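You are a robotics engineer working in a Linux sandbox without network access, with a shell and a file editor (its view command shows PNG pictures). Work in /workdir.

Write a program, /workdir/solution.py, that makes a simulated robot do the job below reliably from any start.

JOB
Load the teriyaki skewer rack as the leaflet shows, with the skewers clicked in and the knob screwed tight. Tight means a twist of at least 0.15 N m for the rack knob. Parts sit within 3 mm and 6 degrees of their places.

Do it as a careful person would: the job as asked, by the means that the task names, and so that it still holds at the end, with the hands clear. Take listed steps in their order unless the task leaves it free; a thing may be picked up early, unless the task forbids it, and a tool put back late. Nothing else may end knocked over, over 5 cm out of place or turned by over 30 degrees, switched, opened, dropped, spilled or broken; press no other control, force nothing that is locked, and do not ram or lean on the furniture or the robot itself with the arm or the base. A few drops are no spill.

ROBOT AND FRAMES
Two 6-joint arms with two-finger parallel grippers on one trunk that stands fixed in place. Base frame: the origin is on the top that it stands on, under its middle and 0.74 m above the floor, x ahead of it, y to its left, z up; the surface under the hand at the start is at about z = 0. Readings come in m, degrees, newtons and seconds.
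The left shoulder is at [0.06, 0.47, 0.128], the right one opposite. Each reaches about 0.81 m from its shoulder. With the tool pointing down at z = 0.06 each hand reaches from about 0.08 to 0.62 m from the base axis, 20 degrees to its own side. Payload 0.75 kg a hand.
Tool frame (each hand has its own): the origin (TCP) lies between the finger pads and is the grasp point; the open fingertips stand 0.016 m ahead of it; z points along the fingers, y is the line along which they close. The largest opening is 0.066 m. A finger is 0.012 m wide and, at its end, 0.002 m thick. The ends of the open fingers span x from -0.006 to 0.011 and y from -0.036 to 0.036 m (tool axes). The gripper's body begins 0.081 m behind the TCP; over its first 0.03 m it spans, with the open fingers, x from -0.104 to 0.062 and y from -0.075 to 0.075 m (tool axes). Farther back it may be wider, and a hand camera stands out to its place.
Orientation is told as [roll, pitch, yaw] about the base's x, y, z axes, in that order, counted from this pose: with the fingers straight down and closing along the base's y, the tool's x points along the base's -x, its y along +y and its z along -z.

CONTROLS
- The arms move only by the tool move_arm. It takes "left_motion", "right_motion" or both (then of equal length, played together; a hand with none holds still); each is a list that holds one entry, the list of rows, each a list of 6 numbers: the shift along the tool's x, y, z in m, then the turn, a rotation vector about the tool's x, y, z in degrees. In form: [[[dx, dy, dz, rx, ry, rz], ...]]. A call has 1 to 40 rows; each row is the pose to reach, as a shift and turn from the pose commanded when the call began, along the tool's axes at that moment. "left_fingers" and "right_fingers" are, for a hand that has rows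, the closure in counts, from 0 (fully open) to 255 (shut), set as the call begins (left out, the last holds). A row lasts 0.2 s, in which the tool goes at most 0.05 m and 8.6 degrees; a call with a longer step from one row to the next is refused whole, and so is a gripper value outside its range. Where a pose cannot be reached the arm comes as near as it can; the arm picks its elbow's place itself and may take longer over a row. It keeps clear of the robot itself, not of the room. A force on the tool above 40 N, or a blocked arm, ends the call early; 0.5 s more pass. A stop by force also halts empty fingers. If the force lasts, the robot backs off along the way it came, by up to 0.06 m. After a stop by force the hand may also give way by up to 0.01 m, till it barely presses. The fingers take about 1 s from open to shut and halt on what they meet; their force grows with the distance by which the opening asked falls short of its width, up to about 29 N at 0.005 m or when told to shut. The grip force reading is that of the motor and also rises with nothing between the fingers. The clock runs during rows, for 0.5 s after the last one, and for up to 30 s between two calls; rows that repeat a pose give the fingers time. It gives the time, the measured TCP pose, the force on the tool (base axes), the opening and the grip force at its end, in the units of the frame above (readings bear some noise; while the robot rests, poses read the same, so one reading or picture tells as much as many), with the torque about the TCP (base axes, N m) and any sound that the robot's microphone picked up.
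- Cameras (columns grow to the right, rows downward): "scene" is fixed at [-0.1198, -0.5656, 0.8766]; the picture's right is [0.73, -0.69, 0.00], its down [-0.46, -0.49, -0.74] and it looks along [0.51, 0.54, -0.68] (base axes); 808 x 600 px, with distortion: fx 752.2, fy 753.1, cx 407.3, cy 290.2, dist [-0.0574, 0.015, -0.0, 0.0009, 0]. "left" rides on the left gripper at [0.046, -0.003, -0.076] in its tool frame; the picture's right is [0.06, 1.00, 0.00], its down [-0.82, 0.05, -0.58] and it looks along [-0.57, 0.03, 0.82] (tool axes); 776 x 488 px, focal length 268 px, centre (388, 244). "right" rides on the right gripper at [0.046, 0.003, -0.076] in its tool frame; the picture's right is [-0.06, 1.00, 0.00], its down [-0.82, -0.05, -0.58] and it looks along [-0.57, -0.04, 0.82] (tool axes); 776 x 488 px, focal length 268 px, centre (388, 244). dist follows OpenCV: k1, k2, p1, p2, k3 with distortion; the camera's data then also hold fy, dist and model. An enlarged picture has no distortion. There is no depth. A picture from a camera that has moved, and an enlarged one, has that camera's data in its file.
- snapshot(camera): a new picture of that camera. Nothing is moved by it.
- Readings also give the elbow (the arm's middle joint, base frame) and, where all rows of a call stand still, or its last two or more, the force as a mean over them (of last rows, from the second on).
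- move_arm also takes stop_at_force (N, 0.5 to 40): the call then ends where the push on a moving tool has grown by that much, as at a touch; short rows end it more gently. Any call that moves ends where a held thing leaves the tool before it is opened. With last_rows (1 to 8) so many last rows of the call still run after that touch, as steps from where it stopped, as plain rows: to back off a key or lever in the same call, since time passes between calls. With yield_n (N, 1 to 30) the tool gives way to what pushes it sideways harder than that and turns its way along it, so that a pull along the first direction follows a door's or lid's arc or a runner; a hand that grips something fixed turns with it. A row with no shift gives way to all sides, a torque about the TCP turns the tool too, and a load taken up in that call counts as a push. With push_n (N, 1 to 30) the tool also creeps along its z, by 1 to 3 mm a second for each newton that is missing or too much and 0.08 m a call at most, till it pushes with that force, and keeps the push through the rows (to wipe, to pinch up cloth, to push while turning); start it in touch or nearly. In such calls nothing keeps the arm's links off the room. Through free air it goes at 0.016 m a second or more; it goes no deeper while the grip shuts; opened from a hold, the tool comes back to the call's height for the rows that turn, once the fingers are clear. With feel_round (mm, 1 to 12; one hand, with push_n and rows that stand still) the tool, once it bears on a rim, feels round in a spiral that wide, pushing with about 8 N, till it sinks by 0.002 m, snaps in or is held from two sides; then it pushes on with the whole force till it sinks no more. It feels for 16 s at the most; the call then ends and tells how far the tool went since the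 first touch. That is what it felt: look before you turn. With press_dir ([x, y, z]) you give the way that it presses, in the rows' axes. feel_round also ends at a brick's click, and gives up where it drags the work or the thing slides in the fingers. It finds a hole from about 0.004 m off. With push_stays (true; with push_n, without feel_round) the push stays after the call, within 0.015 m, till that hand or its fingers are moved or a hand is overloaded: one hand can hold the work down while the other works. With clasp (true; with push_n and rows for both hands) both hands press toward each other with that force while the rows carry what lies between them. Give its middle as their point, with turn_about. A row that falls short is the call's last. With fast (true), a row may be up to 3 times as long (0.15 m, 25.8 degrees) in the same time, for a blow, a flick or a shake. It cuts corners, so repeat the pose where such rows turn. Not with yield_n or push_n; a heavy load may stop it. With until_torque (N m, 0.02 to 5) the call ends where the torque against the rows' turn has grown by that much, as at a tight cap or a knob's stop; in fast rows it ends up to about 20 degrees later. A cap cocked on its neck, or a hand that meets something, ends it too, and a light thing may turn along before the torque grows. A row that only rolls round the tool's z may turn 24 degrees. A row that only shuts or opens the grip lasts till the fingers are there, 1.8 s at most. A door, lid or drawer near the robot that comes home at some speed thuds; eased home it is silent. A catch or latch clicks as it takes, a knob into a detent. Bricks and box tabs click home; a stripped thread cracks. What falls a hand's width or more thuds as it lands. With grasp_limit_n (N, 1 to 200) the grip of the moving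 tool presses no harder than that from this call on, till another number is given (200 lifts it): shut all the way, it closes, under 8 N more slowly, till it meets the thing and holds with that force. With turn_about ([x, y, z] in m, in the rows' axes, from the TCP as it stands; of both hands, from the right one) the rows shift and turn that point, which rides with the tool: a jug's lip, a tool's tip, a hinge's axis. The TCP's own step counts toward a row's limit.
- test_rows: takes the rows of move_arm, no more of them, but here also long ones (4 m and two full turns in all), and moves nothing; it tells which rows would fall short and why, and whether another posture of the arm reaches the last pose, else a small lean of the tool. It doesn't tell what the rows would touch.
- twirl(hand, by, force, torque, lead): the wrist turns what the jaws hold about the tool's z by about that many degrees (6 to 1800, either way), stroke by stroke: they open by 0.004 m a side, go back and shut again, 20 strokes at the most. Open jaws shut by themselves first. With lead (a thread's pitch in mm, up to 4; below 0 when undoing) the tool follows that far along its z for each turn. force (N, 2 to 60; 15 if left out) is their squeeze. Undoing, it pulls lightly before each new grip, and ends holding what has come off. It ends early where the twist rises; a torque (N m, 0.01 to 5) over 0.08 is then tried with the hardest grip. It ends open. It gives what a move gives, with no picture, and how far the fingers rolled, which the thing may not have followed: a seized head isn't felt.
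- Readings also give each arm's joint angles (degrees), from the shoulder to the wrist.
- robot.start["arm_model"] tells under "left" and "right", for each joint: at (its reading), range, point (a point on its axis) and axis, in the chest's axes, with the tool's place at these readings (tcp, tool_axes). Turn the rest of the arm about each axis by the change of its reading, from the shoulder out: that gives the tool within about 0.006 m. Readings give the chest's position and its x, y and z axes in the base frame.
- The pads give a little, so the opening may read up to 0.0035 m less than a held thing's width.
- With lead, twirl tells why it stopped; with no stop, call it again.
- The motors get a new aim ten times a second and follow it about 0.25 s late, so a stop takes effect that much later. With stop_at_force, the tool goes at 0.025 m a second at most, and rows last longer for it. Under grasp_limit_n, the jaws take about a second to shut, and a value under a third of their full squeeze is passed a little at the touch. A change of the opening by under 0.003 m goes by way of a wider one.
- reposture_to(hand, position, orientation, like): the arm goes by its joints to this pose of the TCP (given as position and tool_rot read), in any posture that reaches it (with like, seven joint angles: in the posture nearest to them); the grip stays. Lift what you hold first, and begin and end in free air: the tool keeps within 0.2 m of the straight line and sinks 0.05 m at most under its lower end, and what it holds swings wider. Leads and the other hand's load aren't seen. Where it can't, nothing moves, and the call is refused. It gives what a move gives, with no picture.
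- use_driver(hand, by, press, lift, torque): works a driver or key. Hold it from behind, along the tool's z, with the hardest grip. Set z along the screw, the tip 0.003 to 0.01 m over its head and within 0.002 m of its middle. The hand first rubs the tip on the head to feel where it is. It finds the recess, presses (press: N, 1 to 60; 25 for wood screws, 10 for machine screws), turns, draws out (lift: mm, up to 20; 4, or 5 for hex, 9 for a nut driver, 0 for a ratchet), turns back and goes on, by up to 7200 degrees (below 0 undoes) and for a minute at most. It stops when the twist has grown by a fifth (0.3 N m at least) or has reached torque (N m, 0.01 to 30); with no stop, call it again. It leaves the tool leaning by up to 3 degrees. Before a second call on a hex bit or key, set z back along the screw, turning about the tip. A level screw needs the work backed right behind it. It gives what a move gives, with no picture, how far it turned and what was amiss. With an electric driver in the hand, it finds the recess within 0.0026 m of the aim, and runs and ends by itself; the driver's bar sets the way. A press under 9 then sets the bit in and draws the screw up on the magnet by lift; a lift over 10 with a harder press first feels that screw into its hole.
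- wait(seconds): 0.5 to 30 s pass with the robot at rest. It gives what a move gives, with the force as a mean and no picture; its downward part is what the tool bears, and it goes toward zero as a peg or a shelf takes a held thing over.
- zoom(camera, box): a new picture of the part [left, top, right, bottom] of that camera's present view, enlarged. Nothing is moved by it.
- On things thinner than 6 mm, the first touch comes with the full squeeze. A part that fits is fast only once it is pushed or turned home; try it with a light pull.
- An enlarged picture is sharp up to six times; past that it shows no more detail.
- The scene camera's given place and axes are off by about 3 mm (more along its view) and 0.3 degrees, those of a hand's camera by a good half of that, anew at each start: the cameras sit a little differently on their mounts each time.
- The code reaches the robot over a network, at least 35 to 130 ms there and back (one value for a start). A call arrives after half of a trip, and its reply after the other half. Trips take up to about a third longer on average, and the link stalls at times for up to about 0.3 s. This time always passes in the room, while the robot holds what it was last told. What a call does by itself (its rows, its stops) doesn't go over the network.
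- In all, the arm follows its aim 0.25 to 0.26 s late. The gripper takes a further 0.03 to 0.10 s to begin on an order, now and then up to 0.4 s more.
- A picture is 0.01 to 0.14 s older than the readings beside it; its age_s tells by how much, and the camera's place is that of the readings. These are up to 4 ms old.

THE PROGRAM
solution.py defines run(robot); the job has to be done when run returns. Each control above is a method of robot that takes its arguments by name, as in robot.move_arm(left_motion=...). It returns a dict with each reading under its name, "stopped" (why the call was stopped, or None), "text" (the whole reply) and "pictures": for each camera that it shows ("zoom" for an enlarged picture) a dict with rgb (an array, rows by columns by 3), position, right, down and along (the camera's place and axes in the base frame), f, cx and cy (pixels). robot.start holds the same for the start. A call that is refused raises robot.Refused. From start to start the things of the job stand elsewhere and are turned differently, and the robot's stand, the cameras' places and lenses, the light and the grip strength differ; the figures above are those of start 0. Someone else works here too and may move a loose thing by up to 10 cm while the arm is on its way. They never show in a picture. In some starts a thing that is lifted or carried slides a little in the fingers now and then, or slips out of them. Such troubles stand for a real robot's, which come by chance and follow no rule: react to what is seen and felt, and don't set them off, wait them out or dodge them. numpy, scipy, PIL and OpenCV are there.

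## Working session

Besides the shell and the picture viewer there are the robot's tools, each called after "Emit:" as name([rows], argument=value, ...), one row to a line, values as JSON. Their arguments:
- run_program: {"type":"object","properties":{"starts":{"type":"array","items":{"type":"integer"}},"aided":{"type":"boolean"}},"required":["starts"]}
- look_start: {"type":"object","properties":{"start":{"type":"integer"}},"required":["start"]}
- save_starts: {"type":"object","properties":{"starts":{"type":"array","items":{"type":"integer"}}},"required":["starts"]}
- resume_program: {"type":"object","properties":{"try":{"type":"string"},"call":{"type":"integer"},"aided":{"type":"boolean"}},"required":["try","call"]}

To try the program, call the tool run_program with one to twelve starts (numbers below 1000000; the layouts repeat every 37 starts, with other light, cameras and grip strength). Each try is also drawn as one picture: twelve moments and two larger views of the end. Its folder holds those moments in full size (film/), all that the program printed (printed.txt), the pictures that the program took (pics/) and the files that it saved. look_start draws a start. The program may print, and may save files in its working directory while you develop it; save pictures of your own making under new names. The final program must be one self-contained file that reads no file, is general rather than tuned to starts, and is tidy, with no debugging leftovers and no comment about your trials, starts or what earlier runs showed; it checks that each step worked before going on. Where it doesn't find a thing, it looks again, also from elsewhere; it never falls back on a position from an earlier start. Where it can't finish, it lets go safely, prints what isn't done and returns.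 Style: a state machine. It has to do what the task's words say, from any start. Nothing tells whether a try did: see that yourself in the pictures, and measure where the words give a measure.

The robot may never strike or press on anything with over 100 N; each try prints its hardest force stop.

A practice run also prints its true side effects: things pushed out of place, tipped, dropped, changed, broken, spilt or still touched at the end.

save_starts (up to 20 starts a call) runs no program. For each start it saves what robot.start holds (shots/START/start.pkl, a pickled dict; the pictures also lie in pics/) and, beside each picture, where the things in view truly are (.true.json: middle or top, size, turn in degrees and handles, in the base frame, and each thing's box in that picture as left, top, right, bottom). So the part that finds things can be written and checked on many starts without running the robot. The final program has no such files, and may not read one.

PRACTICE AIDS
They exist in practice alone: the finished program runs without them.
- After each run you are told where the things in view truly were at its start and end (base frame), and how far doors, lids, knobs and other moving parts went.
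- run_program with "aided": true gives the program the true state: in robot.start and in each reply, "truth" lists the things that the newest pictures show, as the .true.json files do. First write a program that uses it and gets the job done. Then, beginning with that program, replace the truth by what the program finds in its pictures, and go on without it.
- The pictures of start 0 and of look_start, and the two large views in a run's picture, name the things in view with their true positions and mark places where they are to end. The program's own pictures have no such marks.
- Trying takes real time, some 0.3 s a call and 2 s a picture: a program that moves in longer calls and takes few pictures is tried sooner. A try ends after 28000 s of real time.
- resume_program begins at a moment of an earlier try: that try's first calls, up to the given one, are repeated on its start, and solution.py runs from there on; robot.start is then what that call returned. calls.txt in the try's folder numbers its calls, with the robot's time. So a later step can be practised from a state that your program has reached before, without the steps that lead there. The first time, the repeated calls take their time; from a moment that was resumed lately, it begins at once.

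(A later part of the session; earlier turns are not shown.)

Emit:
run_program(starts=[74,1,2,3,41,79,80,7,82,83,121,85], aided=true)

```text
start 74: the program ran to its end; ended at 2827 s after 1712 calls; force stops 0; side effects: none; picture: runs/032_start74/film.png
truly, at the start (base frame, m): skewer rack middle [0.361, 0.145, 0.094], turned -90.0 degrees; chicken chunk middle [0.22, 0.445, 0.02], turned 107.0 degrees; chicken chunk middle [0.241, 0.376, 0.02], turned 154.0 degrees; chicken chunk middle [0.262, 0.307, 0.02], turned -159.0 degrees; mushroom cap middle [0.25, -0.027, 0.021], turned 118.0 degrees; mushroom cap middle [0.247, -0.099, 0.021], turned 165.0 degrees; mushroom cap middle [0.243, -0.171, 0.021], turned -148.0 degrees; chicken chunk middle [0.289, 0.466, 0.02], turned 169.0 degrees; chicken chunk middle [0.31, 0.397, 0.02], turned -144.0 degrees; chicken chunk middle [0.331, 0.328, 0.02], turned -97.0 degrees; pineapple chunk middle [0.32, -0.031, 0.018], turned -180.0 degrees; pineapple chunk middle [0.317, -0.104, 0.018], turned -133.0 degrees; pineapple chunk middle [0.315, -0.176, 0.018], turned -86.0 degrees; broccoli crown middle [0.394, -0.034, 0.029], turned -149.0 degrees; broccoli crown middle [0.39, -0.106, 0.029], turned -102.0 degrees; broccoli crown middle [0.387, -0.178, 0.029], turned -55.0 degrees
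truly, at the end (base frame, m): skewer rack middle [0.361, 0.145, 0.094], turned -90.0 degrees; chicken chunk middle [0.22, 0.442, 0.02], turned 107.0 degrees; chicken chunk middle [0.389, 0.094, 0.042], turned 132.0 degrees; chicken chunk middle [0.302, 0.144, 0.042], turned 164.0 degrees; mushroom cap middle [0.389, 0.094, 0.065], turned 142.0 degrees; mushroom cap middle [0.302, 0.144, 0.065], turned -178.0 degrees; mushroom cap middle [0.243, -0.171, 0.021], turned -148.0 degrees; chicken chunk middle [0.291, 0.278, 0.02], turned 131.0 degrees; chicken chunk middle [0.39, 0.095, 0.088], turned -180.0 degrees; chicken chunk middle [0.303, 0.144, 0.088], turned -148.0 degrees; pineapple chunk middle [0.301, 0.145, 0.108], turned 159.0 degrees; pineapple chunk middle [0.387, 0.093, 0.108], turned -149.0 degrees; pineapple chunk middle [0.315, -0.176, 0.018], turned -86.0 degrees; broccoli crown middle [0.451, 0.041, 0.018], turned 75.0 degrees; broccoli crown middle [0.391, 0.095, 0.135], turned -88.0 degrees; broccoli crown middle [0.303, 0.144, 0.135], turned 66.0 degrees
seat_skewer: INJECTED: the held thing left the tool
inspect: the fingers have missed the skewer
inspect: the fingers have missed the skewer
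approach: the skewer is not where it was
search: no skewer is to be seen
search: no skewer is to be seen
put_down: the hand has met something
recover: the hand has met something
recover: the hand has met something
recover: the hand has met something
approach: the arm fell short
thread: INJECTED: the held thing left the tool
thread: INJECTED: the held thing left the tool
thread: INJECTED: the held thing left the tool

start 1: the program ran to its end; ended at 2504 s after 1673 calls; force stops 1, the hardest at 40 N; side effects: none; picture: runs/032_start1/film.png
truly, at the start (base frame, m): skewer rack middle [0.379, 0.095, 0.094], turned -91.0 degrees; chicken chunk middle [0.181, 0.41, 0.02], turned 81.0 degrees; chicken chunk middle [0.169, 0.339, 0.02], turned 128.0 degrees; chicken chunk middle [0.158, 0.268, 0.02], turned 175.0 degrees; mushroom cap middle [0.226, -0.081, 0.021], turned 122.0 degrees; mushroom cap middle [0.228, -0.153, 0.021], turned 169.0 degrees; mushroom cap middle [0.229, -0.225, 0.021], turned -144.0 degrees; chicken chunk middle [0.252, 0.398, 0.02], turned 143.0 degrees; chicken chunk middle [0.24, 0.327, 0.02], turned -170.0 degrees; chicken chunk middle [0.229, 0.256, 0.02], turned -123.0 degrees; pineapple chunk middle [0.297, -0.08, 0.018], turned -176.0 degrees; pineapple chunk middle [0.299, -0.153, 0.018], turned -129.0 degrees; pineapple chunk middle [0.301, -0.226, 0.018], turned -82.0 degrees; broccoli crown middle [0.37, -0.078, 0.029], turned -145.0 degrees; broccoli crown middle [0.371, -0.15, 0.029], turned -98.0 degrees; broccoli crown middle [0.373, -0.222, 0.029], turned -51.0 degrees
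truly, at the end (base frame, m): skewer rack middle [0.379, 0.095, 0.094], turned -91.0 degrees; chicken chunk middle [0.144, 0.175, 0.012], turned 25.0 degrees; chicken chunk middle [0.406, 0.043, 0.042], turned -3.0 degrees; chicken chunk middle [0.406, 0.043, 0.088], turned -173.0 degrees; mushroom cap middle [0.27, -0.054, 0.021], turned 114.0 degrees; mushroom cap middle [0.406, 0.045, 0.065], turned 173.0 degrees; mushroom cap middle [0.32, 0.097, 0.065], turned -67.0 degrees; chicken chunk middle [0.32, 0.097, 0.042], turned 113.0 degrees; chicken chunk middle [0.32, 0.096, 0.088], turned 164.0 degrees; chicken chunk middle [0.23, 0.258, 0.02], turned -123.0 degrees; pineapple chunk middle [0.403, 0.043, 0.108], turned -160.0 degrees; pineapple chunk middle [0.32, 0.093, 0.108], turned -110.0 degrees; pineapple chunk middle [0.301, -0.226, 0.018], turned -82.0 degrees; broccoli crown middle [0.341, 0.029, 0.03], turned 38.0 degrees; broccoli crown middle [0.405, 0.044, 0.135], turned -26.0 degrees; broccoli crown middle [0.32, 0.096, 0.135], turned -5.0 degrees
seat_skewer: the skewer has slid in the fingers
approach: the skewer is not where it was
approach: the skewer is not where it was
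approach: the skewer is not where it was
search: no skewer is to be seen
approach: the skewer is not where it was
approach: the skewer is not where it was
approach: the skewer is not where it was
approach: the skewer is not where it was
thread: INJECTED: the held thing left the tool
thread: INJECTED: the held thing left the tool
put_down: stopped in row 7 (right hand): the force on the tool passed its limit at 40 N (the readings are from after the stop); the commanded pose is now the measured one
approach: the broccoli is not where it was
approach: the broccoli is not where it was
approach: the spider is not where it was
approach: the spider is not where it was
approach: the spider is not where it was
approach: the spider is not where it was
approach: the spider is not where it was
approach: the spider is not where it was
approach: the spider is not where it was
approach: the spider is not where it was

start 2: the program ran to its end; ended at 3055 s after 2232 calls; force stops 0; side effects: none; picture: runs/032_start2/film.png
truly, at the start (base frame, m): skewer rack middle [0.36, 0.144, 0.094], turned -92.0 degrees; chicken chunk middle [0.249, 0.475, 0.02], turned 92.0 degrees; chicken chunk middle [0.252, 0.403, 0.02], turned 139.0 degrees; chicken chunk middle [0.255, 0.331, 0.02], turned -174.0 degrees; mushroom cap middle [0.239, -0.02, 0.021], turned 119.0 degrees; mushroom cap middle [0.236, -0.092, 0.021], turned 166.0 degrees; mushroom cap middle [0.233, -0.163, 0.021], turned -147.0 degrees; chicken chunk middle [0.321, 0.478, 0.02], turned 154.0 degrees; chicken chunk middle [0.324, 0.406, 0.02], turned -159.0 degrees; chicken chunk middle [0.327, 0.334, 0.02], turned -112.0 degrees; pineapple chunk middle [0.309, -0.023, 0.018], turned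 -179.0 degrees; pineapple chunk middle [0.307, -0.096, 0.018], turned -132.0 degrees; pineapple chunk middle [0.305, -0.168, 0.018], turned -85.0 degrees; broccoli crown middle [0.383, -0.025, 0.029], turned -148.0 degrees; broccoli crown middle [0.38, -0.097, 0.029], turned -101.0 degrees; broccoli crown middle [0.377, -0.169, 0.029], turned -54.0 degrees
truly, at the end (base frame, m): skewer rack middle [0.36, 0.144, 0.094], turned -92.0 degrees; chicken chunk middle [0.386, 0.092, 0.042], turned 46.0 degrees; chicken chunk middle [0.301, 0.145, 0.042], turned 107.0 degrees; chicken chunk middle [0.39, 0.193, 0.042], turned 87.0 degrees; mushroom cap middle [0.388, 0.094, 0.065], turned 145.0 degrees; mushroom cap middle [0.3, 0.145, 0.065], turned 42.0 degrees; mushroom cap middle [0.389, 0.193, 0.065], turned -145.0 degrees; chicken chunk middle [0.386, 0.092, 0.088], turned 104.0 degrees; chicken chunk middle [0.301, 0.145, 0.088], turned 162.0 degrees; chicken chunk middle [0.389, 0.192, 0.088], turned -150.0 degrees; pineapple chunk middle [0.299, 0.144, 0.108], turned -167.0 degrees; pineapple chunk middle [0.384, 0.092, 0.108], turned -145.0 degrees; pineapple chunk middle [0.392, 0.192, 0.108], turned 1.0 degrees; broccoli crown middle [0.389, 0.092, 0.135], turned 176.0 degrees; broccoli crown middle [0.302, 0.145, 0.135], turned -134.0 degrees; broccoli crown middle [0.391, 0.193, 0.135], turned -34.0 degrees
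seat_skewer: INJECTED: the held thing left the tool
thread: INJECTED: the held thing left the tool
thread: INJECTED: the held thing left the tool
thread: INJECTED: the held thing left the tool
put_down: stopped in row 5 (right hand): the held thing left the tool; the commanded pose is now the measured one
thread: INJECTED: the held thing left the tool
thread: INJECTED: the held thing left the tool
thread: INJECTED: the held thing left the tool
approach: the spider is not where it was
approach: the spider is not where it was
approach: the spider is not where it was
sight_rack: the rack is not where it was
approach: the spider is not where it was
approach: the spider is not where it was
approach: the spider is not where it was
approach: the spider is not where it was

start 3: the program ran to its end; ended at 3529 s after 2440 calls; force stops 0; side effects: none; picture: runs/032_start3/film.png
truly, at the start (base frame, m): skewer rack middle [0.391, 0.146, 0.094], turned -88.0 degrees; chicken chunk middle [0.198, 0.447, 0.02], turned 109.0 degrees; chicken chunk middle [0.221, 0.378, 0.02], turned 156.0 degrees; chicken chunk middle [0.244, 0.31, 0.02], turned -157.0 degrees; mushroom cap middle [0.274, -0.012, 0.021], turned 116.0 degrees; mushroom cap middle [0.268, -0.084, 0.021], turned 163.0 degrees; mushroom cap middle [0.261, -0.155, 0.021], turned -150.0 degrees; chicken chunk middle [0.266, 0.47, 0.02], turned 171.0 degrees; chicken chunk middle [0.289, 0.401, 0.02], turned -142.0 degrees; chicken chunk middle [0.312, 0.333, 0.02], turned -95.0 degrees; pineapple chunk middle [0.344, -0.018, 0.018], turned 178.0 degrees; pineapple chunk middle [0.338, -0.091, 0.018], turned -135.0 degrees; pineapple chunk middle [0.333, -0.163, 0.018], turned -88.0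 degrees; broccoli crown middle [0.418, -0.024, 0.029], turned -151.0 degrees; broccoli crown middle [0.411, -0.096, 0.029], turned -104.0 degrees; broccoli crown middle [0.404, -0.168, 0.029], turned -57.0 degrees
truly, at the end (base frame, m): skewer rack middle [0.341, 0.14, 0.094], turned -106.0 degrees; chicken chunk middle [0.354, 0.083, 0.088], turned 33.0 degrees; chicken chunk middle [0.354, 0.084, 0.042], turned 114.0 degrees; chicken chunk middle [0.286, 0.155, 0.088], turned 175.0 degrees; mushroom cap middle [0.354, 0.084, 0.065], turned 114.0 degrees; mushroom cap middle [0.286, 0.155, 0.065], turned 149.0 degrees; mushroom cap middle [0.382, 0.179, 0.065], turned -151.0 degrees; chicken chunk middle [0.286, 0.155, 0.042], turned 114.0 degrees; chicken chunk middle [0.382, 0.18, 0.042], turned 149.0 degrees; chicken chunk middle [0.382, 0.18, 0.088], turned -153.0 degrees; pineapple chunk middle [0.285, 0.154, 0.108], turned -154.0 degrees; pineapple chunk middle [0.353, 0.083, 0.108], turned -160.0 degrees; pineapple chunk middle [0.381, 0.178, 0.108], turned -135.0 degrees; broccoli crown middle [0.356, 0.084, 0.135], turned -166.0 degrees; broccoli crown middle [0.286, 0.155, 0.135], turned -112.0 degrees; broccoli crown middle [0.385, 0.179, 0.135], turned 163.0 degrees
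seat_skewer: INJECTED: the held thing left the tool
put_down: stopped in row 11 (right hand): the held thing left the tool; the commanded pose is now the measured one
thread: INJECTED: the held thing left the tool
thread: INJECTED: the held thing left the tool
thread: INJECTED: the held thing left the tool
seat_spider: INJECTED: the held thing left the tool
seat_knob: INJECTED: the held thing left the tool
regrip_knob: the hand has met something
regrip_knob: the hand has met something
regrip_knob: the hand has met something
regrip_knob: the hand has met something
regrip_knob: the hand has met something

start 41: the program ran to its end; ended at 4407 s after 3390 calls; force stops 0; side effects: none; picture: runs/032_start41/film.png
truly, at the start (base frame, m): skewer rack middle [0.361, 0.145, 0.094], turned -90.0 degrees; chicken chunk middle [0.198, 0.468, 0.02], turned 93.0 degrees; chicken chunk middle [0.201, 0.396, 0.02], turned 140.0 degrees; chicken chunk middle [0.205, 0.324, 0.02], turned -173.0 degrees; mushroom cap middle [0.313, -0.016, 0.021], turned 117.0 degrees; mushroom cap middle [0.307, -0.087, 0.021], turned 164.0 degrees; mushroom cap middle [0.302, -0.159, 0.021], turned -149.0 degrees; chicken chunk middle [0.269, 0.472, 0.02], turned 155.0 degrees; chicken chunk middle [0.273, 0.4, 0.02], turned -158.0 degrees; chicken chunk middle [0.277, 0.328, 0.02], turned -111.0 degrees; pineapple chunk middle [0.383, -0.021, 0.018], turned 179.0 degrees; pineapple chunk middle [0.378, -0.094, 0.018], turned -134.0 degrees; pineapple chunk middle [0.374, -0.167, 0.018], turned -87.0 degrees; broccoli crown middle [0.457, -0.026, 0.029], turned -150.0 degrees; broccoli crown middle [0.451, -0.098, 0.029], turned -103.0 degrees; broccoli crown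 middle [0.445, -0.17, 0.029], turned -56.0 degrees
truly, at the end (base frame, m): skewer rack middle [0.364, 0.144, 0.094], turned -93.0 degrees; chicken chunk middle [0.397, 0.194, 0.042], turned 28.0 degrees; chicken chunk middle [0.396, 0.193, 0.088], turned 28.0 degrees; chicken chunk middle [0.392, 0.092, 0.042], turned 127.0 degrees; mushroom cap middle [0.392, 0.094, 0.065], turned 102.0 degrees; mushroom cap middle [0.396, 0.195, 0.065], turned 153.0 degrees; mushroom cap middle [0.307, 0.148, 0.065], turned -133.0 degrees; chicken chunk middle [0.307, 0.147, 0.088], turned -153.0 degrees; chicken chunk middle [0.307, 0.148, 0.042], turned 123.0 degrees; chicken chunk middle [0.391, 0.093, 0.088], turned -136.0 degrees; pineapple chunk middle [0.391, 0.094, 0.108], turned 134.0 degrees; pineapple chunk middle [0.306, 0.145, 0.108], turned -128.0 degrees; pineapple chunk middle [0.397, 0.192, 0.108], turned -74.0 degrees; broccoli crown middle [0.469, 0.07, 0.017], turned 112.0 degrees; broccoli crown middle [0.254, 0.318, 0.025], turned 151.0 degrees; broccoli crown middle [0.306, 0.147, 0.135], turned -30.0 degrees
thread: INJECTED: the held thing left the tool
thread: INJECTED: the held thing left the tool
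thread: INJECTED: the held thing left the tool
thread: INJECTED: the held thing left the tool
check_pile: the broccoli is not on its skewer
put_down: stopped in row 2 (left hand): the held thing left the tool; the commanded pose is now the measured one
put_down: stopped in row 2 (left hand): the held thing left the tool; the commanded pose is now the measured one
thread: INJECTED: the held thing left the tool
put_down: stopped in row 2 (left hand): the held thing left the tool; the commanded pose is now the measured one
check_pile: the broccoli is not on its skewer
put_down: stopped in row 2 (left hand): the held thing left the tool; the commanded pose is now the measured one
seat_knob: the knob does not find the stud
seat_knob: stopped in row 3 (left hand): the held thing left the tool; the commanded pose is now the measured one
sight_rack: the spider cannot be measured
sight_rack: the spider cannot be measured
sight_rack: the spider cannot be measured
sight_rack: the spider cannot be measured
sight_rack: the spider cannot be measured

start 79: the program ran to its end; ended at 2177 s after 1494 calls; force stops 0; side effects: none; picture: runs/032_start79/film.png
truly, at the start (base frame, m): skewer rack middle [0.371, 0.135, 0.094], turned -93.0 degrees; chicken chunk middle [0.223, 0.486, 0.02], turned 90.0 degrees; chicken chunk middle [0.223, 0.414, 0.02], turned 137.0 degrees; chicken chunk middle [0.223, 0.342, 0.02], turned -176.0 degrees; mushroom cap middle [0.275, -0.035, 0.021], turned 123.0 degrees; mushroom cap middle [0.277, -0.107, 0.021], turned 170.0 degrees; mushroom cap middle [0.28, -0.179, 0.021], turned -143.0 degrees; chicken chunk middle [0.295, 0.486, 0.02], turned 152.0 degrees; chicken chunk middle [0.295, 0.414, 0.02], turned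 -161.0 degrees; chicken chunk middle [0.295, 0.342, 0.02], turned -114.0 degrees; pineapple chunk middle [0.345, -0.033, 0.018], turned -175.0 degrees; pineapple chunk middle [0.348, -0.106, 0.018], turned -128.0 degrees; pineapple chunk middle [0.352, -0.178, 0.018], turned -81.0 degrees; broccoli crown middle [0.419, -0.03, 0.029], turned -144.0 degrees; broccoli crown middle [0.421, -0.102, 0.029], turned -97.0 degrees; broccoli crown middle [0.423, -0.174, 0.029], turned -50.0 degrees
truly, at the end (base frame, m): skewer rack middle [0.371, 0.134, 0.094], turned -93.0 degrees; chicken chunk middle [0.397, 0.083, 0.042], turned 175.0 degrees; chicken chunk middle [0.223, 0.414, 0.02], turned 137.0 degrees; chicken chunk middle [0.314, 0.139, 0.042], turned 136.0 degrees; mushroom cap middle [0.398, 0.081, 0.065], turned 153.0 degrees; mushroom cap middle [0.314, 0.138, 0.065], turned -167.0 degrees; mushroom cap middle [0.281, -0.176, 0.021], turned -144.0 degrees; chicken chunk middle [0.397, 0.082, 0.088], turned 98.0 degrees; chicken chunk middle [0.314, 0.138, 0.088], turned 162.0 degrees; chicken chunk middle [0.295, 0.342, 0.02], turned -114.0 degrees; pineapple chunk middle [0.368, 0.016, 0.015], turned -170.0 degrees; pineapple chunk middle [0.396, 0.081, 0.108], turned -115.0 degrees; pineapple chunk middle [0.314, 0.138, 0.108], turned -3.0 degrees; broccoli crown middle [0.398, 0.083, 0.135], turned -140.0 degrees; broccoli crown middle [0.312, 0.139, 0.135], turned -93.0 degrees; broccoli crown middle [0.424, -0.171, 0.029], turned -51.0 degrees
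seat_skewer: INJECTED: the held thing left the tool
approach: the skewer is not where it was
approach: the skewer is not where it was
approach: the skewer is not where it was
approach: the skewer is not where it was
approach: the skewer is not where it was
approach: the skewer is not where it was
approach: the skewer is not where it was
approach: the skewer is not where it was
approach: the skewer is not where it was
approach: the skewer is not where it was
approach: the skewer is not where it was
pick: the arm fell short
thread: INJECTED: the held thing left the tool
thread: INJECTED: the held thing left the tool

start 80: the program ran to its end; ended at 2203 s after 1251 calls; force stops 0; side effects: none; picture: runs/032_start80/film.png
truly, at the start (base frame, m): skewer rack middle [0.368, 0.14, 0.094], turned -88.0 degrees; chicken chunk middle [0.233, 0.503, 0.02], turned 89.0 degrees; chicken chunk middle [0.232, 0.431, 0.02], turned 136.0 degrees; chicken chunk middle [0.231, 0.359, 0.02], turned -177.0 degrees; mushroom cap middle [0.257, -0.023, 0.021], turned 118.0 degrees; mushroom cap middle [0.253, -0.095, 0.021], turned 165.0 degrees; mushroom cap middle [0.249, -0.167, 0.021], turned -148.0 degrees; chicken chunk middle [0.305, 0.502, 0.02], turned 151.0 degrees; chicken chunk middle [0.304, 0.43, 0.02], turned -162.0 degrees; chicken chunk middle [0.303, 0.358, 0.02], turned -115.0 degrees; pineapple chunk middle [0.327, -0.028, 0.018], turned 180.0 degrees; pineapple chunk middle [0.324, -0.101, 0.018], turned -133.0 degrees; pineapple chunk middle [0.321, -0.173, 0.018], turned -86.0 degrees; broccoli crown middle [0.401, -0.032, 0.029], turned -149.0 degrees; broccoli crown middle [0.397, -0.104, 0.029], turned -102.0 degrees;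 broccoli crown middle [0.392, -0.176, 0.029], turned -55.0 degrees
truly, at the end (base frame, m): skewer rack middle [0.368, 0.14, 0.094], turned -88.0 degrees; chicken chunk middle [0.399, 0.09, 0.042], turned -65.0 degrees; chicken chunk middle [0.424, 0.152, 0.022], turned -18.0 degrees; chicken chunk middle [0.398, 0.09, 0.088], turned 168.0 degrees; mushroom cap middle [0.308, 0.031, 0.011], turned 124.0 degrees; mushroom cap middle [0.398, 0.091, 0.065], turned -175.0 degrees; mushroom cap middle [0.249, -0.167, 0.021], turned -148.0 degrees; chicken chunk middle [0.305, 0.502, 0.02], turned 151.0 degrees; chicken chunk middle [0.304, 0.43, 0.02], turned -162.0 degrees; chicken chunk middle [0.303, 0.358, 0.02], turned -115.0 degrees; pineapple chunk middle [0.398, 0.09, 0.108], turned -167.0 degrees; pineapple chunk middle [0.324, -0.101, 0.018], turned -133.0 degrees; pineapple chunk middle [0.321, -0.173, 0.018], turned -86.0 degrees; broccoli crown middle [0.398, 0.093, 0.135], turned -144.0 degrees; broccoli crown middle [0.397, -0.104, 0.029], turned -102.0 degrees; broccoli crown middle [0.392, -0.176, 0.029], turned -55.0 degrees
seat_skewer: INJECTED: the held thing left the tool
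pick: the fingers have missed the skewer
approach: the skewer is not where it was
approach: the skewer is not where it was
approach: the skewer is not where it was
pick: the fingers have missed the skewer
pick: the fingers have missed the skewer
approach: the skewer is not where it was
approach: the skewer is not where it was
approach: the skewer is not where it was
approach: the skewer is not where it was
approach: the skewer is not where it was
approach: the skewer is not where it was
approach: the skewer is not where it was
thread: INJECTED: the held thing left the tool
thread: INJECTED: the held thing left the tool
pick: the hand has met something
pick: the hand has met something
pick: the hand has met something
seat_spider: INJECTED: the held thing left the tool

start 7: the program ran to its end; ended at 3588 s after 2541 calls; force stops 0; side effects: none; picture: runs/032_start7/film.png
truly, at the start (base frame, m): skewer rack middle [0.361, 0.145, 0.094], turned -90.0 degrees; chicken chunk middle [0.186, 0.451, 0.02], turned 92.0 degrees; chicken chunk middle [0.189, 0.379, 0.02], turned 139.0 degrees; chicken chunk middle [0.191, 0.307, 0.02], turned -174.0 degrees; mushroom cap middle [0.233, -0.007, 0.021], turned 119.0 degrees; mushroom cap middle [0.231, -0.079, 0.021], turned 166.0 degrees; mushroom cap middle [0.228, -0.151, 0.021], turned -147.0 degrees; chicken chunk middle [0.258, 0.454, 0.02], turned 154.0 degrees; chicken chunk middle [0.261, 0.382, 0.02], turned -159.0 degrees; chicken chunk middle [0.263, 0.31, 0.02], turned -112.0 degrees; pineapple chunk middle [0.304, -0.01, 0.018], turned -179.0 degrees; pineapple chunk middle [0.302, -0.083, 0.018], turned -132.0 degrees; pineapple chunk middle [0.3, -0.155, 0.018], turned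 -85.0 degrees; broccoli crown middle [0.378, -0.012, 0.029], turned -148.0 degrees; broccoli crown middle [0.375, -0.084, 0.029], turned -101.0 degrees; broccoli crown middle [0.372, -0.156, 0.029], turned -54.0 degrees
truly, at the end (base frame, m): skewer rack middle [0.361, 0.145, 0.094], turned -90.0 degrees; chicken chunk middle [0.389, 0.195, 0.088], turned 32.0 degrees; chicken chunk middle [0.389, 0.095, 0.042], turned -91.0 degrees; chicken chunk middle [0.389, 0.195, 0.042], turned 169.0 degrees; mushroom cap middle [0.302, 0.145, 0.065], turned 174.0 degrees; mushroom cap middle [0.39, 0.094, 0.065], turned -168.0 degrees; mushroom cap middle [0.389, 0.194, 0.065], turned -140.0 degrees; chicken chunk middle [0.301, 0.145, 0.042], turned 109.0 degrees; chicken chunk middle [0.388, 0.095, 0.088], turned 171.0 degrees; chicken chunk middle [0.301, 0.145, 0.088], turned -135.0 degrees; pineapple chunk middle [0.387, 0.094, 0.108], turned -164.0 degrees; pineapple chunk middle [0.389, 0.194, 0.108], turned -68.0 degrees; pineapple chunk middle [0.302, 0.144, 0.108], turned -66.0 degrees; broccoli crown middle [0.389, 0.095, 0.135], turned 47.0 degrees; broccoli crown middle [0.303, 0.146, 0.135], turned 31.0 degrees; broccoli crown middle [0.389, 0.197, 0.135], turned -29.0 degrees
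thread: INJECTED: the held thing left the tool
thread: INJECTED: the held thing left the tool
thread: INJECTED: the held thing left the tool
put_down: stopped in row 2 (left hand): the held thing left the tool; the commanded pose is now the measured one
thread: INJECTED: the held thing left the tool
recover: the arm fell short
seat_spider: INJECTED: the held thing left the tool
sight_rack: the rack is not where it was
search: no rack is to be seen
search: no rack is to be seen
approach: the knob cannot be measured

start 82: the program ran to its end; ended at 3413 s after 2359 calls; force stops 0; side effects: none; picture: runs/032_start82/film.png
truly, at the start (base frame, m): skewer rack middle [0.389, 0.14, 0.094], turned -94.0 degrees; chicken chunk middle [0.226, 0.492, 0.02], turned 83.0 degrees; chicken chunk middle [0.217, 0.421, 0.02], turned 130.0 degrees; chicken chunk middle [0.208, 0.349, 0.02], turned 177.0 degrees; mushroom cap middle [0.225, -0.036, 0.021], turned 122.0 degrees; mushroom cap middle [0.227, -0.108, 0.021], turned 169.0 degrees; mushroom cap middle [0.228, -0.18, 0.021], turned -144.0 degrees; chicken chunk middle [0.297, 0.483, 0.02], turned 145.0 degrees; chicken chunk middle [0.288, 0.412, 0.02], turned -168.0 degrees; chicken chunk middle [0.28, 0.34, 0.02], turned -121.0 degrees; pineapple chunk middle [0.296, -0.035, 0.018], turned -176.0 degrees; pineapple chunk middle [0.297, -0.108, 0.018], turned -129.0 degrees; pineapple chunk middle [0.3, -0.181, 0.018], turned -82.0 degrees; broccoli crown middle [0.37, -0.033, 0.029], turned -145.0 degrees; broccoli crown middle [0.37, -0.105, 0.029], turned -98.0 degrees; broccoli crown middle [0.371, -0.178, 0.029], turned -51.0 degrees
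truly, at the end (base frame, m): skewer rack middle [0.389, 0.14, 0.094], turned -94.0 degrees; chicken chunk middle [0.331, 0.143, 0.088], turned 34.0 degrees; chicken chunk middle [0.413, 0.088, 0.042], turned -137.0 degrees; chicken chunk middle [0.33, 0.145, 0.042], turned 132.0 degrees; mushroom cap middle [0.414, 0.089, 0.065], turned 147.0 degrees; mushroom cap middle [0.331, 0.145, 0.065], turned -158.0 degrees; mushroom cap middle [0.423, 0.189, 0.065], turned -135.0 degrees; chicken chunk middle [0.414, 0.087, 0.088], turned 92.0 degrees; chicken chunk middle [0.422, 0.188, 0.042], turned 132.0 degrees; chicken chunk middle [0.422, 0.189, 0.088], turned -153.0 degrees; pineapple chunk middle [0.411, 0.087, 0.108], turned -159.0 degrees; pineapple chunk middle [0.33, 0.142, 0.108], turned -111.0 degrees; pineapple chunk middle [0.422, 0.186, 0.108], turned -4.0 degrees; broccoli crown middle [0.414, 0.087, 0.135], turned -34.0 degrees; broccoli crown middle [0.33, 0.187, 0.028], turned 77.0 degrees; broccoli crown middle [0.332, 0.144, 0.135], turned 175.0 degrees
seat_skewer: INJECTED: the held thing left the tool
seat_skewer: INJECTED: the held thing left the tool
thread: INJECTED: the held thing left the tool
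thread: INJECTED: the held thing left the tool
thread: INJECTED: the held thing left the tool
pick: stopped in row 10 (left hand): the held thing left the tool; the commanded pose is now the measured one
thread: INJECTED: the held thing left the tool
thread: INJECTED: the held thing left the tool
thread: INJECTED: the held thing left the tool
put_down: stopped in row 2 (left hand): the held thing left the tool; the commanded pose is now the measured one
recover: stopped in row 10 (left hand): the held thing left the tool; the commanded pose is now the measured one
thread: INJECTED: the held thing left the tool
seat_knob: INJECTED: the held thing left the tool

start 83: the program ran to its end; ended at 3575 s after 2541 calls; force stops 0; side effects: none; picture: runs/032_start83/film.png
truly, at the start (base frame, m): skewer rack middle [0.376, 0.135, 0.094], turned -90.0 degrees; chicken chunk middle [0.214, 0.447, 0.02], turned 106.0 degrees; chicken chunk middle [0.233, 0.378, 0.02], turned 153.0 degrees; chicken chunk middle [0.253, 0.308, 0.02], turned -160.0 degrees; mushroom cap middle [0.21, -0.024, 0.021], turned 119.0 degrees; mushroom cap middle [0.208, -0.096, 0.021], turned 166.0 degrees; mushroom cap middle [0.206, -0.168, 0.021], turned -147.0 degrees; chicken chunk middle [0.283, 0.466, 0.02], turned 168.0 degrees; chicken chunk middle [0.303, 0.397, 0.02], turned -145.0 degrees; chicken chunk middle [0.322, 0.328, 0.02], turned -98.0 degrees; pineapple chunk middle [0.28, -0.026, 0.018], turned -179.0 degrees; pineapple chunk middle [0.279, -0.099, 0.018], turned -132.0 degrees; pineapple chunk middle [0.278, -0.172, 0.018], turned -85.0 degrees; broccoli crown middle [0.354, -0.027, 0.029], turned -148.0 degrees; broccoli crown middle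 [0.351, -0.099, 0.029], turned -101.0 degrees; broccoli crown middle [0.349, -0.172, 0.029], turned -54.0 degrees
truly, at the end (base frame, m): skewer rack middle [0.375, 0.135, 0.094], turned -90.0 degrees; chicken chunk middle [0.403, 0.084, 0.042], turned -143.0 degrees; chicken chunk middle [0.318, 0.134, 0.042], turned 128.0 degrees; chicken chunk middle [0.317, 0.134, 0.088], turned -171.0 degrees; mushroom cap middle [0.405, 0.084, 0.065], turned 142.0 degrees; mushroom cap middle [0.317, 0.134, 0.065], turned -170.0 degrees; mushroom cap middle [0.404, 0.184, 0.065], turned -116.0 degrees; chicken chunk middle [0.404, 0.184, 0.042], turned 116.0 degrees; chicken chunk middle [0.403, 0.085, 0.088], turned 130.0 degrees; chicken chunk middle [0.405, 0.184, 0.088], turned -148.0 degrees; pineapple chunk middle [0.402, 0.086, 0.108], turned 166.0 degrees; pineapple chunk middle [0.316, 0.133, 0.108], turned -166.0 degrees; pineapple chunk middle [0.406, 0.183, 0.108], turned -44.0 degrees; broccoli crown middle [0.403, 0.086, 0.135], turned -149.0 degrees; broccoli crown middle [0.317, 0.135, 0.135], turned 157.0 degrees; broccoli crown middle [0.402, 0.185, 0.135], turned -21.0 degrees
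thread: stopped in row 8 (left hand): the held thing left the tool; the commanded pose is now the measured one
pick: stopped in row 10 (left hand): the held thing left the tool; the commanded pose is now the measured one
approach: the mushroom cannot be measured
thread: INJECTED: the held thing left the tool
pick: stopped in row 10 (left hand): the held thing left the tool; the commanded pose is now the measured one
thread: INJECTED: the held thing left the tool
thread: INJECTED: the held thing left the tool
thread: INJECTED: the held thing left the tool
thread: INJECTED: the held thing left the tool
thread: INJECTED: the held thing left the tool
seat_spider: INJECTED: the held thing left the tool
seat_knob: INJECTED: the held thing left the tool
sight_rack: the rack is not where it was
search: no rack is to be seen
search: no rack is to be seen

start 121: the program ran to its end; ended at 4893 s after 2783 calls; force stops 0; side effects: none; picture: runs/032_start121/film.png
truly, at the start (base frame, m): skewer rack middle [0.361, 0.145, 0.094], turned -90.0 degrees; chicken chunk middle [0.233, 0.452, 0.02], turned 95.0 degrees; chicken chunk middle [0.238, 0.38, 0.02], turned 142.0 degrees; chicken chunk middle [0.244, 0.309, 0.02], turned -171.0 degrees; mushroom cap middle [0.264, -0.022, 0.021], turned 125.0 degrees; mushroom cap middle [0.269, -0.094, 0.021], turned 172.0 degrees; mushroom cap middle [0.274, -0.166, 0.021], turned -141.0 degrees; chicken chunk middle [0.304, 0.458, 0.02], turned 157.0 degrees; chicken chunk middle [0.31, 0.386, 0.02], turned -156.0 degrees; chicken chunk middle [0.316, 0.315, 0.02], turned -109.0 degrees; pineapple chunk middle [0.334, -0.017, 0.018], turned -173.0 degrees; pineapple chunk middle [0.34, -0.09, 0.018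], turned -126.0 degrees; pineapple chunk middle [0.346, -0.162, 0.018], turned -79.0 degrees; broccoli crown middle [0.408, -0.011, 0.029], turned -142.0 degrees; broccoli crown middle [0.413, -0.083, 0.029], turned -95.0 degrees; broccoli crown middle [0.417, -0.155, 0.029], turned -48.0 degrees
truly, at the end (base frame, m): skewer rack middle [0.36, 0.146, 0.094], turned -90.0 degrees; chicken chunk middle [0.389, 0.095, 0.042], turned -48.0 degrees; chicken chunk middle [0.302, 0.146, 0.042], turned 129.0 degrees; chicken chunk middle [0.389, 0.197, 0.042], turned 160.0 degrees; mushroom cap middle [0.198, 0.085, 0.011], turned 135.0 degrees; mushroom cap middle [0.302, 0.148, 0.065], turned -128.0 degrees; mushroom cap middle [0.147, 0.032, 0.011], turned -161.0 degrees; chicken chunk middle [0.389, 0.096, 0.066], turned 114.0 degrees; chicken chunk middle [0.302, 0.147, 0.088], turned 168.0 degrees; chicken chunk middle [0.39, 0.198, 0.066], turned -158.0 degrees; pineapple chunk middle [0.387, 0.097, 0.086], turned 165.0 degrees; pineapple chunk middle [0.303, 0.148, 0.108], turned 31.0 degrees; pineapple chunk middle [0.39, 0.196, 0.086], turned -97.0 degrees; broccoli crown middle [0.389, 0.097, 0.113], turned 172.0 degrees; broccoli crown middle [0.303, 0.145, 0.135], turned -64.0 degrees; broccoli crown middle [0.391, 0.196, 0.113], turned -64.0 degrees
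approach: the mushroom is not where it was
search: no mushroom is to be seen
search: no mushroom is to be seen
approach: the mushroom cannot be measured
approach: the mushroom cannot be measured
approach: the mushroom cannot be measured
approach: the mushroom cannot be measured
search: no mushroom is to be seen
search: no mushroom is to be seen
approach: the mushroom cannot be measured
search: no mushroom is to be seen
approach: the mushroom is not where it was
approach: the mushroom cannot be measured
thread: INJECTED: the held thing left the tool
seat_spider: INJECTED: the held thing left the tool
search: no spider is to be seen
search: no spider is to be seen
search: no spider is to be seen
search: no spider is to be seen
search: no spider is to be seen
search: no spider is to be seen
search: no spider is to be seen

start 85: the program ran to its end; ended at 2726 s after 2012 calls; force stops 0; side effects: none; picture: runs/032_start85/film.png
truly, at the start (base frame, m): skewer rack middle [0.361, 0.145, 0.094], turned -90.0 degrees; chicken chunk middle [0.224, 0.477, 0.02], turned 72.0 degrees; chicken chunk middle [0.201, 0.408, 0.02], turned 119.0 degrees; chicken chunk middle [0.179, 0.34, 0.02], turned 166.0 degrees; mushroom cap middle [0.267, -0.025, 0.021], turned 126.0 degrees; mushroom cap middle [0.273, -0.096, 0.021], turned 173.0 degrees; mushroom cap middle [0.279, -0.168, 0.021], turned -140.0 degrees; chicken chunk middle [0.292, 0.454, 0.02], turned 134.0 degrees; chicken chunk middle [0.27, 0.386, 0.02], turned -179.0 degrees; chicken chunk middle [0.247, 0.317, 0.02], turned -132.0 degrees; pineapple chunk middle [0.337, -0.019, 0.018], turned -172.0 degrees; pineapple chunk middle [0.344, -0.092, 0.018], turned -125.0 degrees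; pineapple chunk middle [0.351, -0.164, 0.018], turned -78.0 degrees; broccoli crown middle [0.411, -0.012, 0.029], turned -141.0 degrees; broccoli crown middle [0.416, -0.084, 0.029], turned -94.0 degrees; broccoli crown middle [0.422, -0.156, 0.029], turned -47.0 degrees
truly, at the end (base frame, m): skewer rack middle [0.36, 0.144, 0.094], turned -91.0 degrees; chicken chunk middle [0.389, 0.094, 0.042], turned 167.0 degrees; chicken chunk middle [0.391, 0.194, 0.066], turned 147.0 degrees; chicken chunk middle [0.302, 0.145, 0.042], turned 126.0 degrees; mushroom cap middle [0.389, 0.093, 0.065], turned 55.0 degrees; mushroom cap middle [0.303, 0.145, 0.065], turned 155.0 degrees; mushroom cap middle [0.355, 0.106, 0.021], turned 117.0 degrees; chicken chunk middle [0.302, 0.145, 0.088], turned 87.0 degrees; chicken chunk middle [0.389, 0.194, 0.042], turned 133.0 degrees; chicken chunk middle [0.388, 0.094, 0.088], turned -145.0 degrees; pineapple chunk middle [0.385, 0.094, 0.108], turned 174.0 degrees; pineapple chunk middle [0.3, 0.145, 0.108], turned -141.0 degrees; pineapple chunk middle [0.39, 0.193, 0.086], turned -59.0 degrees; broccoli crown middle [0.386, 0.093, 0.135], turned -141.0 degrees; broccoli crown middle [0.3, 0.144, 0.135], turned -93.0 degrees; broccoli crown middle [0.389, 0.194, 0.113], turned -21.0 degrees
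thread: INJECTED: the held thing left the tool
thread: INJECTED: the held thing left the tool
thread: INJECTED: the held thing left the tool
thread: INJECTED: the held thing left the tool
thread: INJECTED: the held thing left the tool
```

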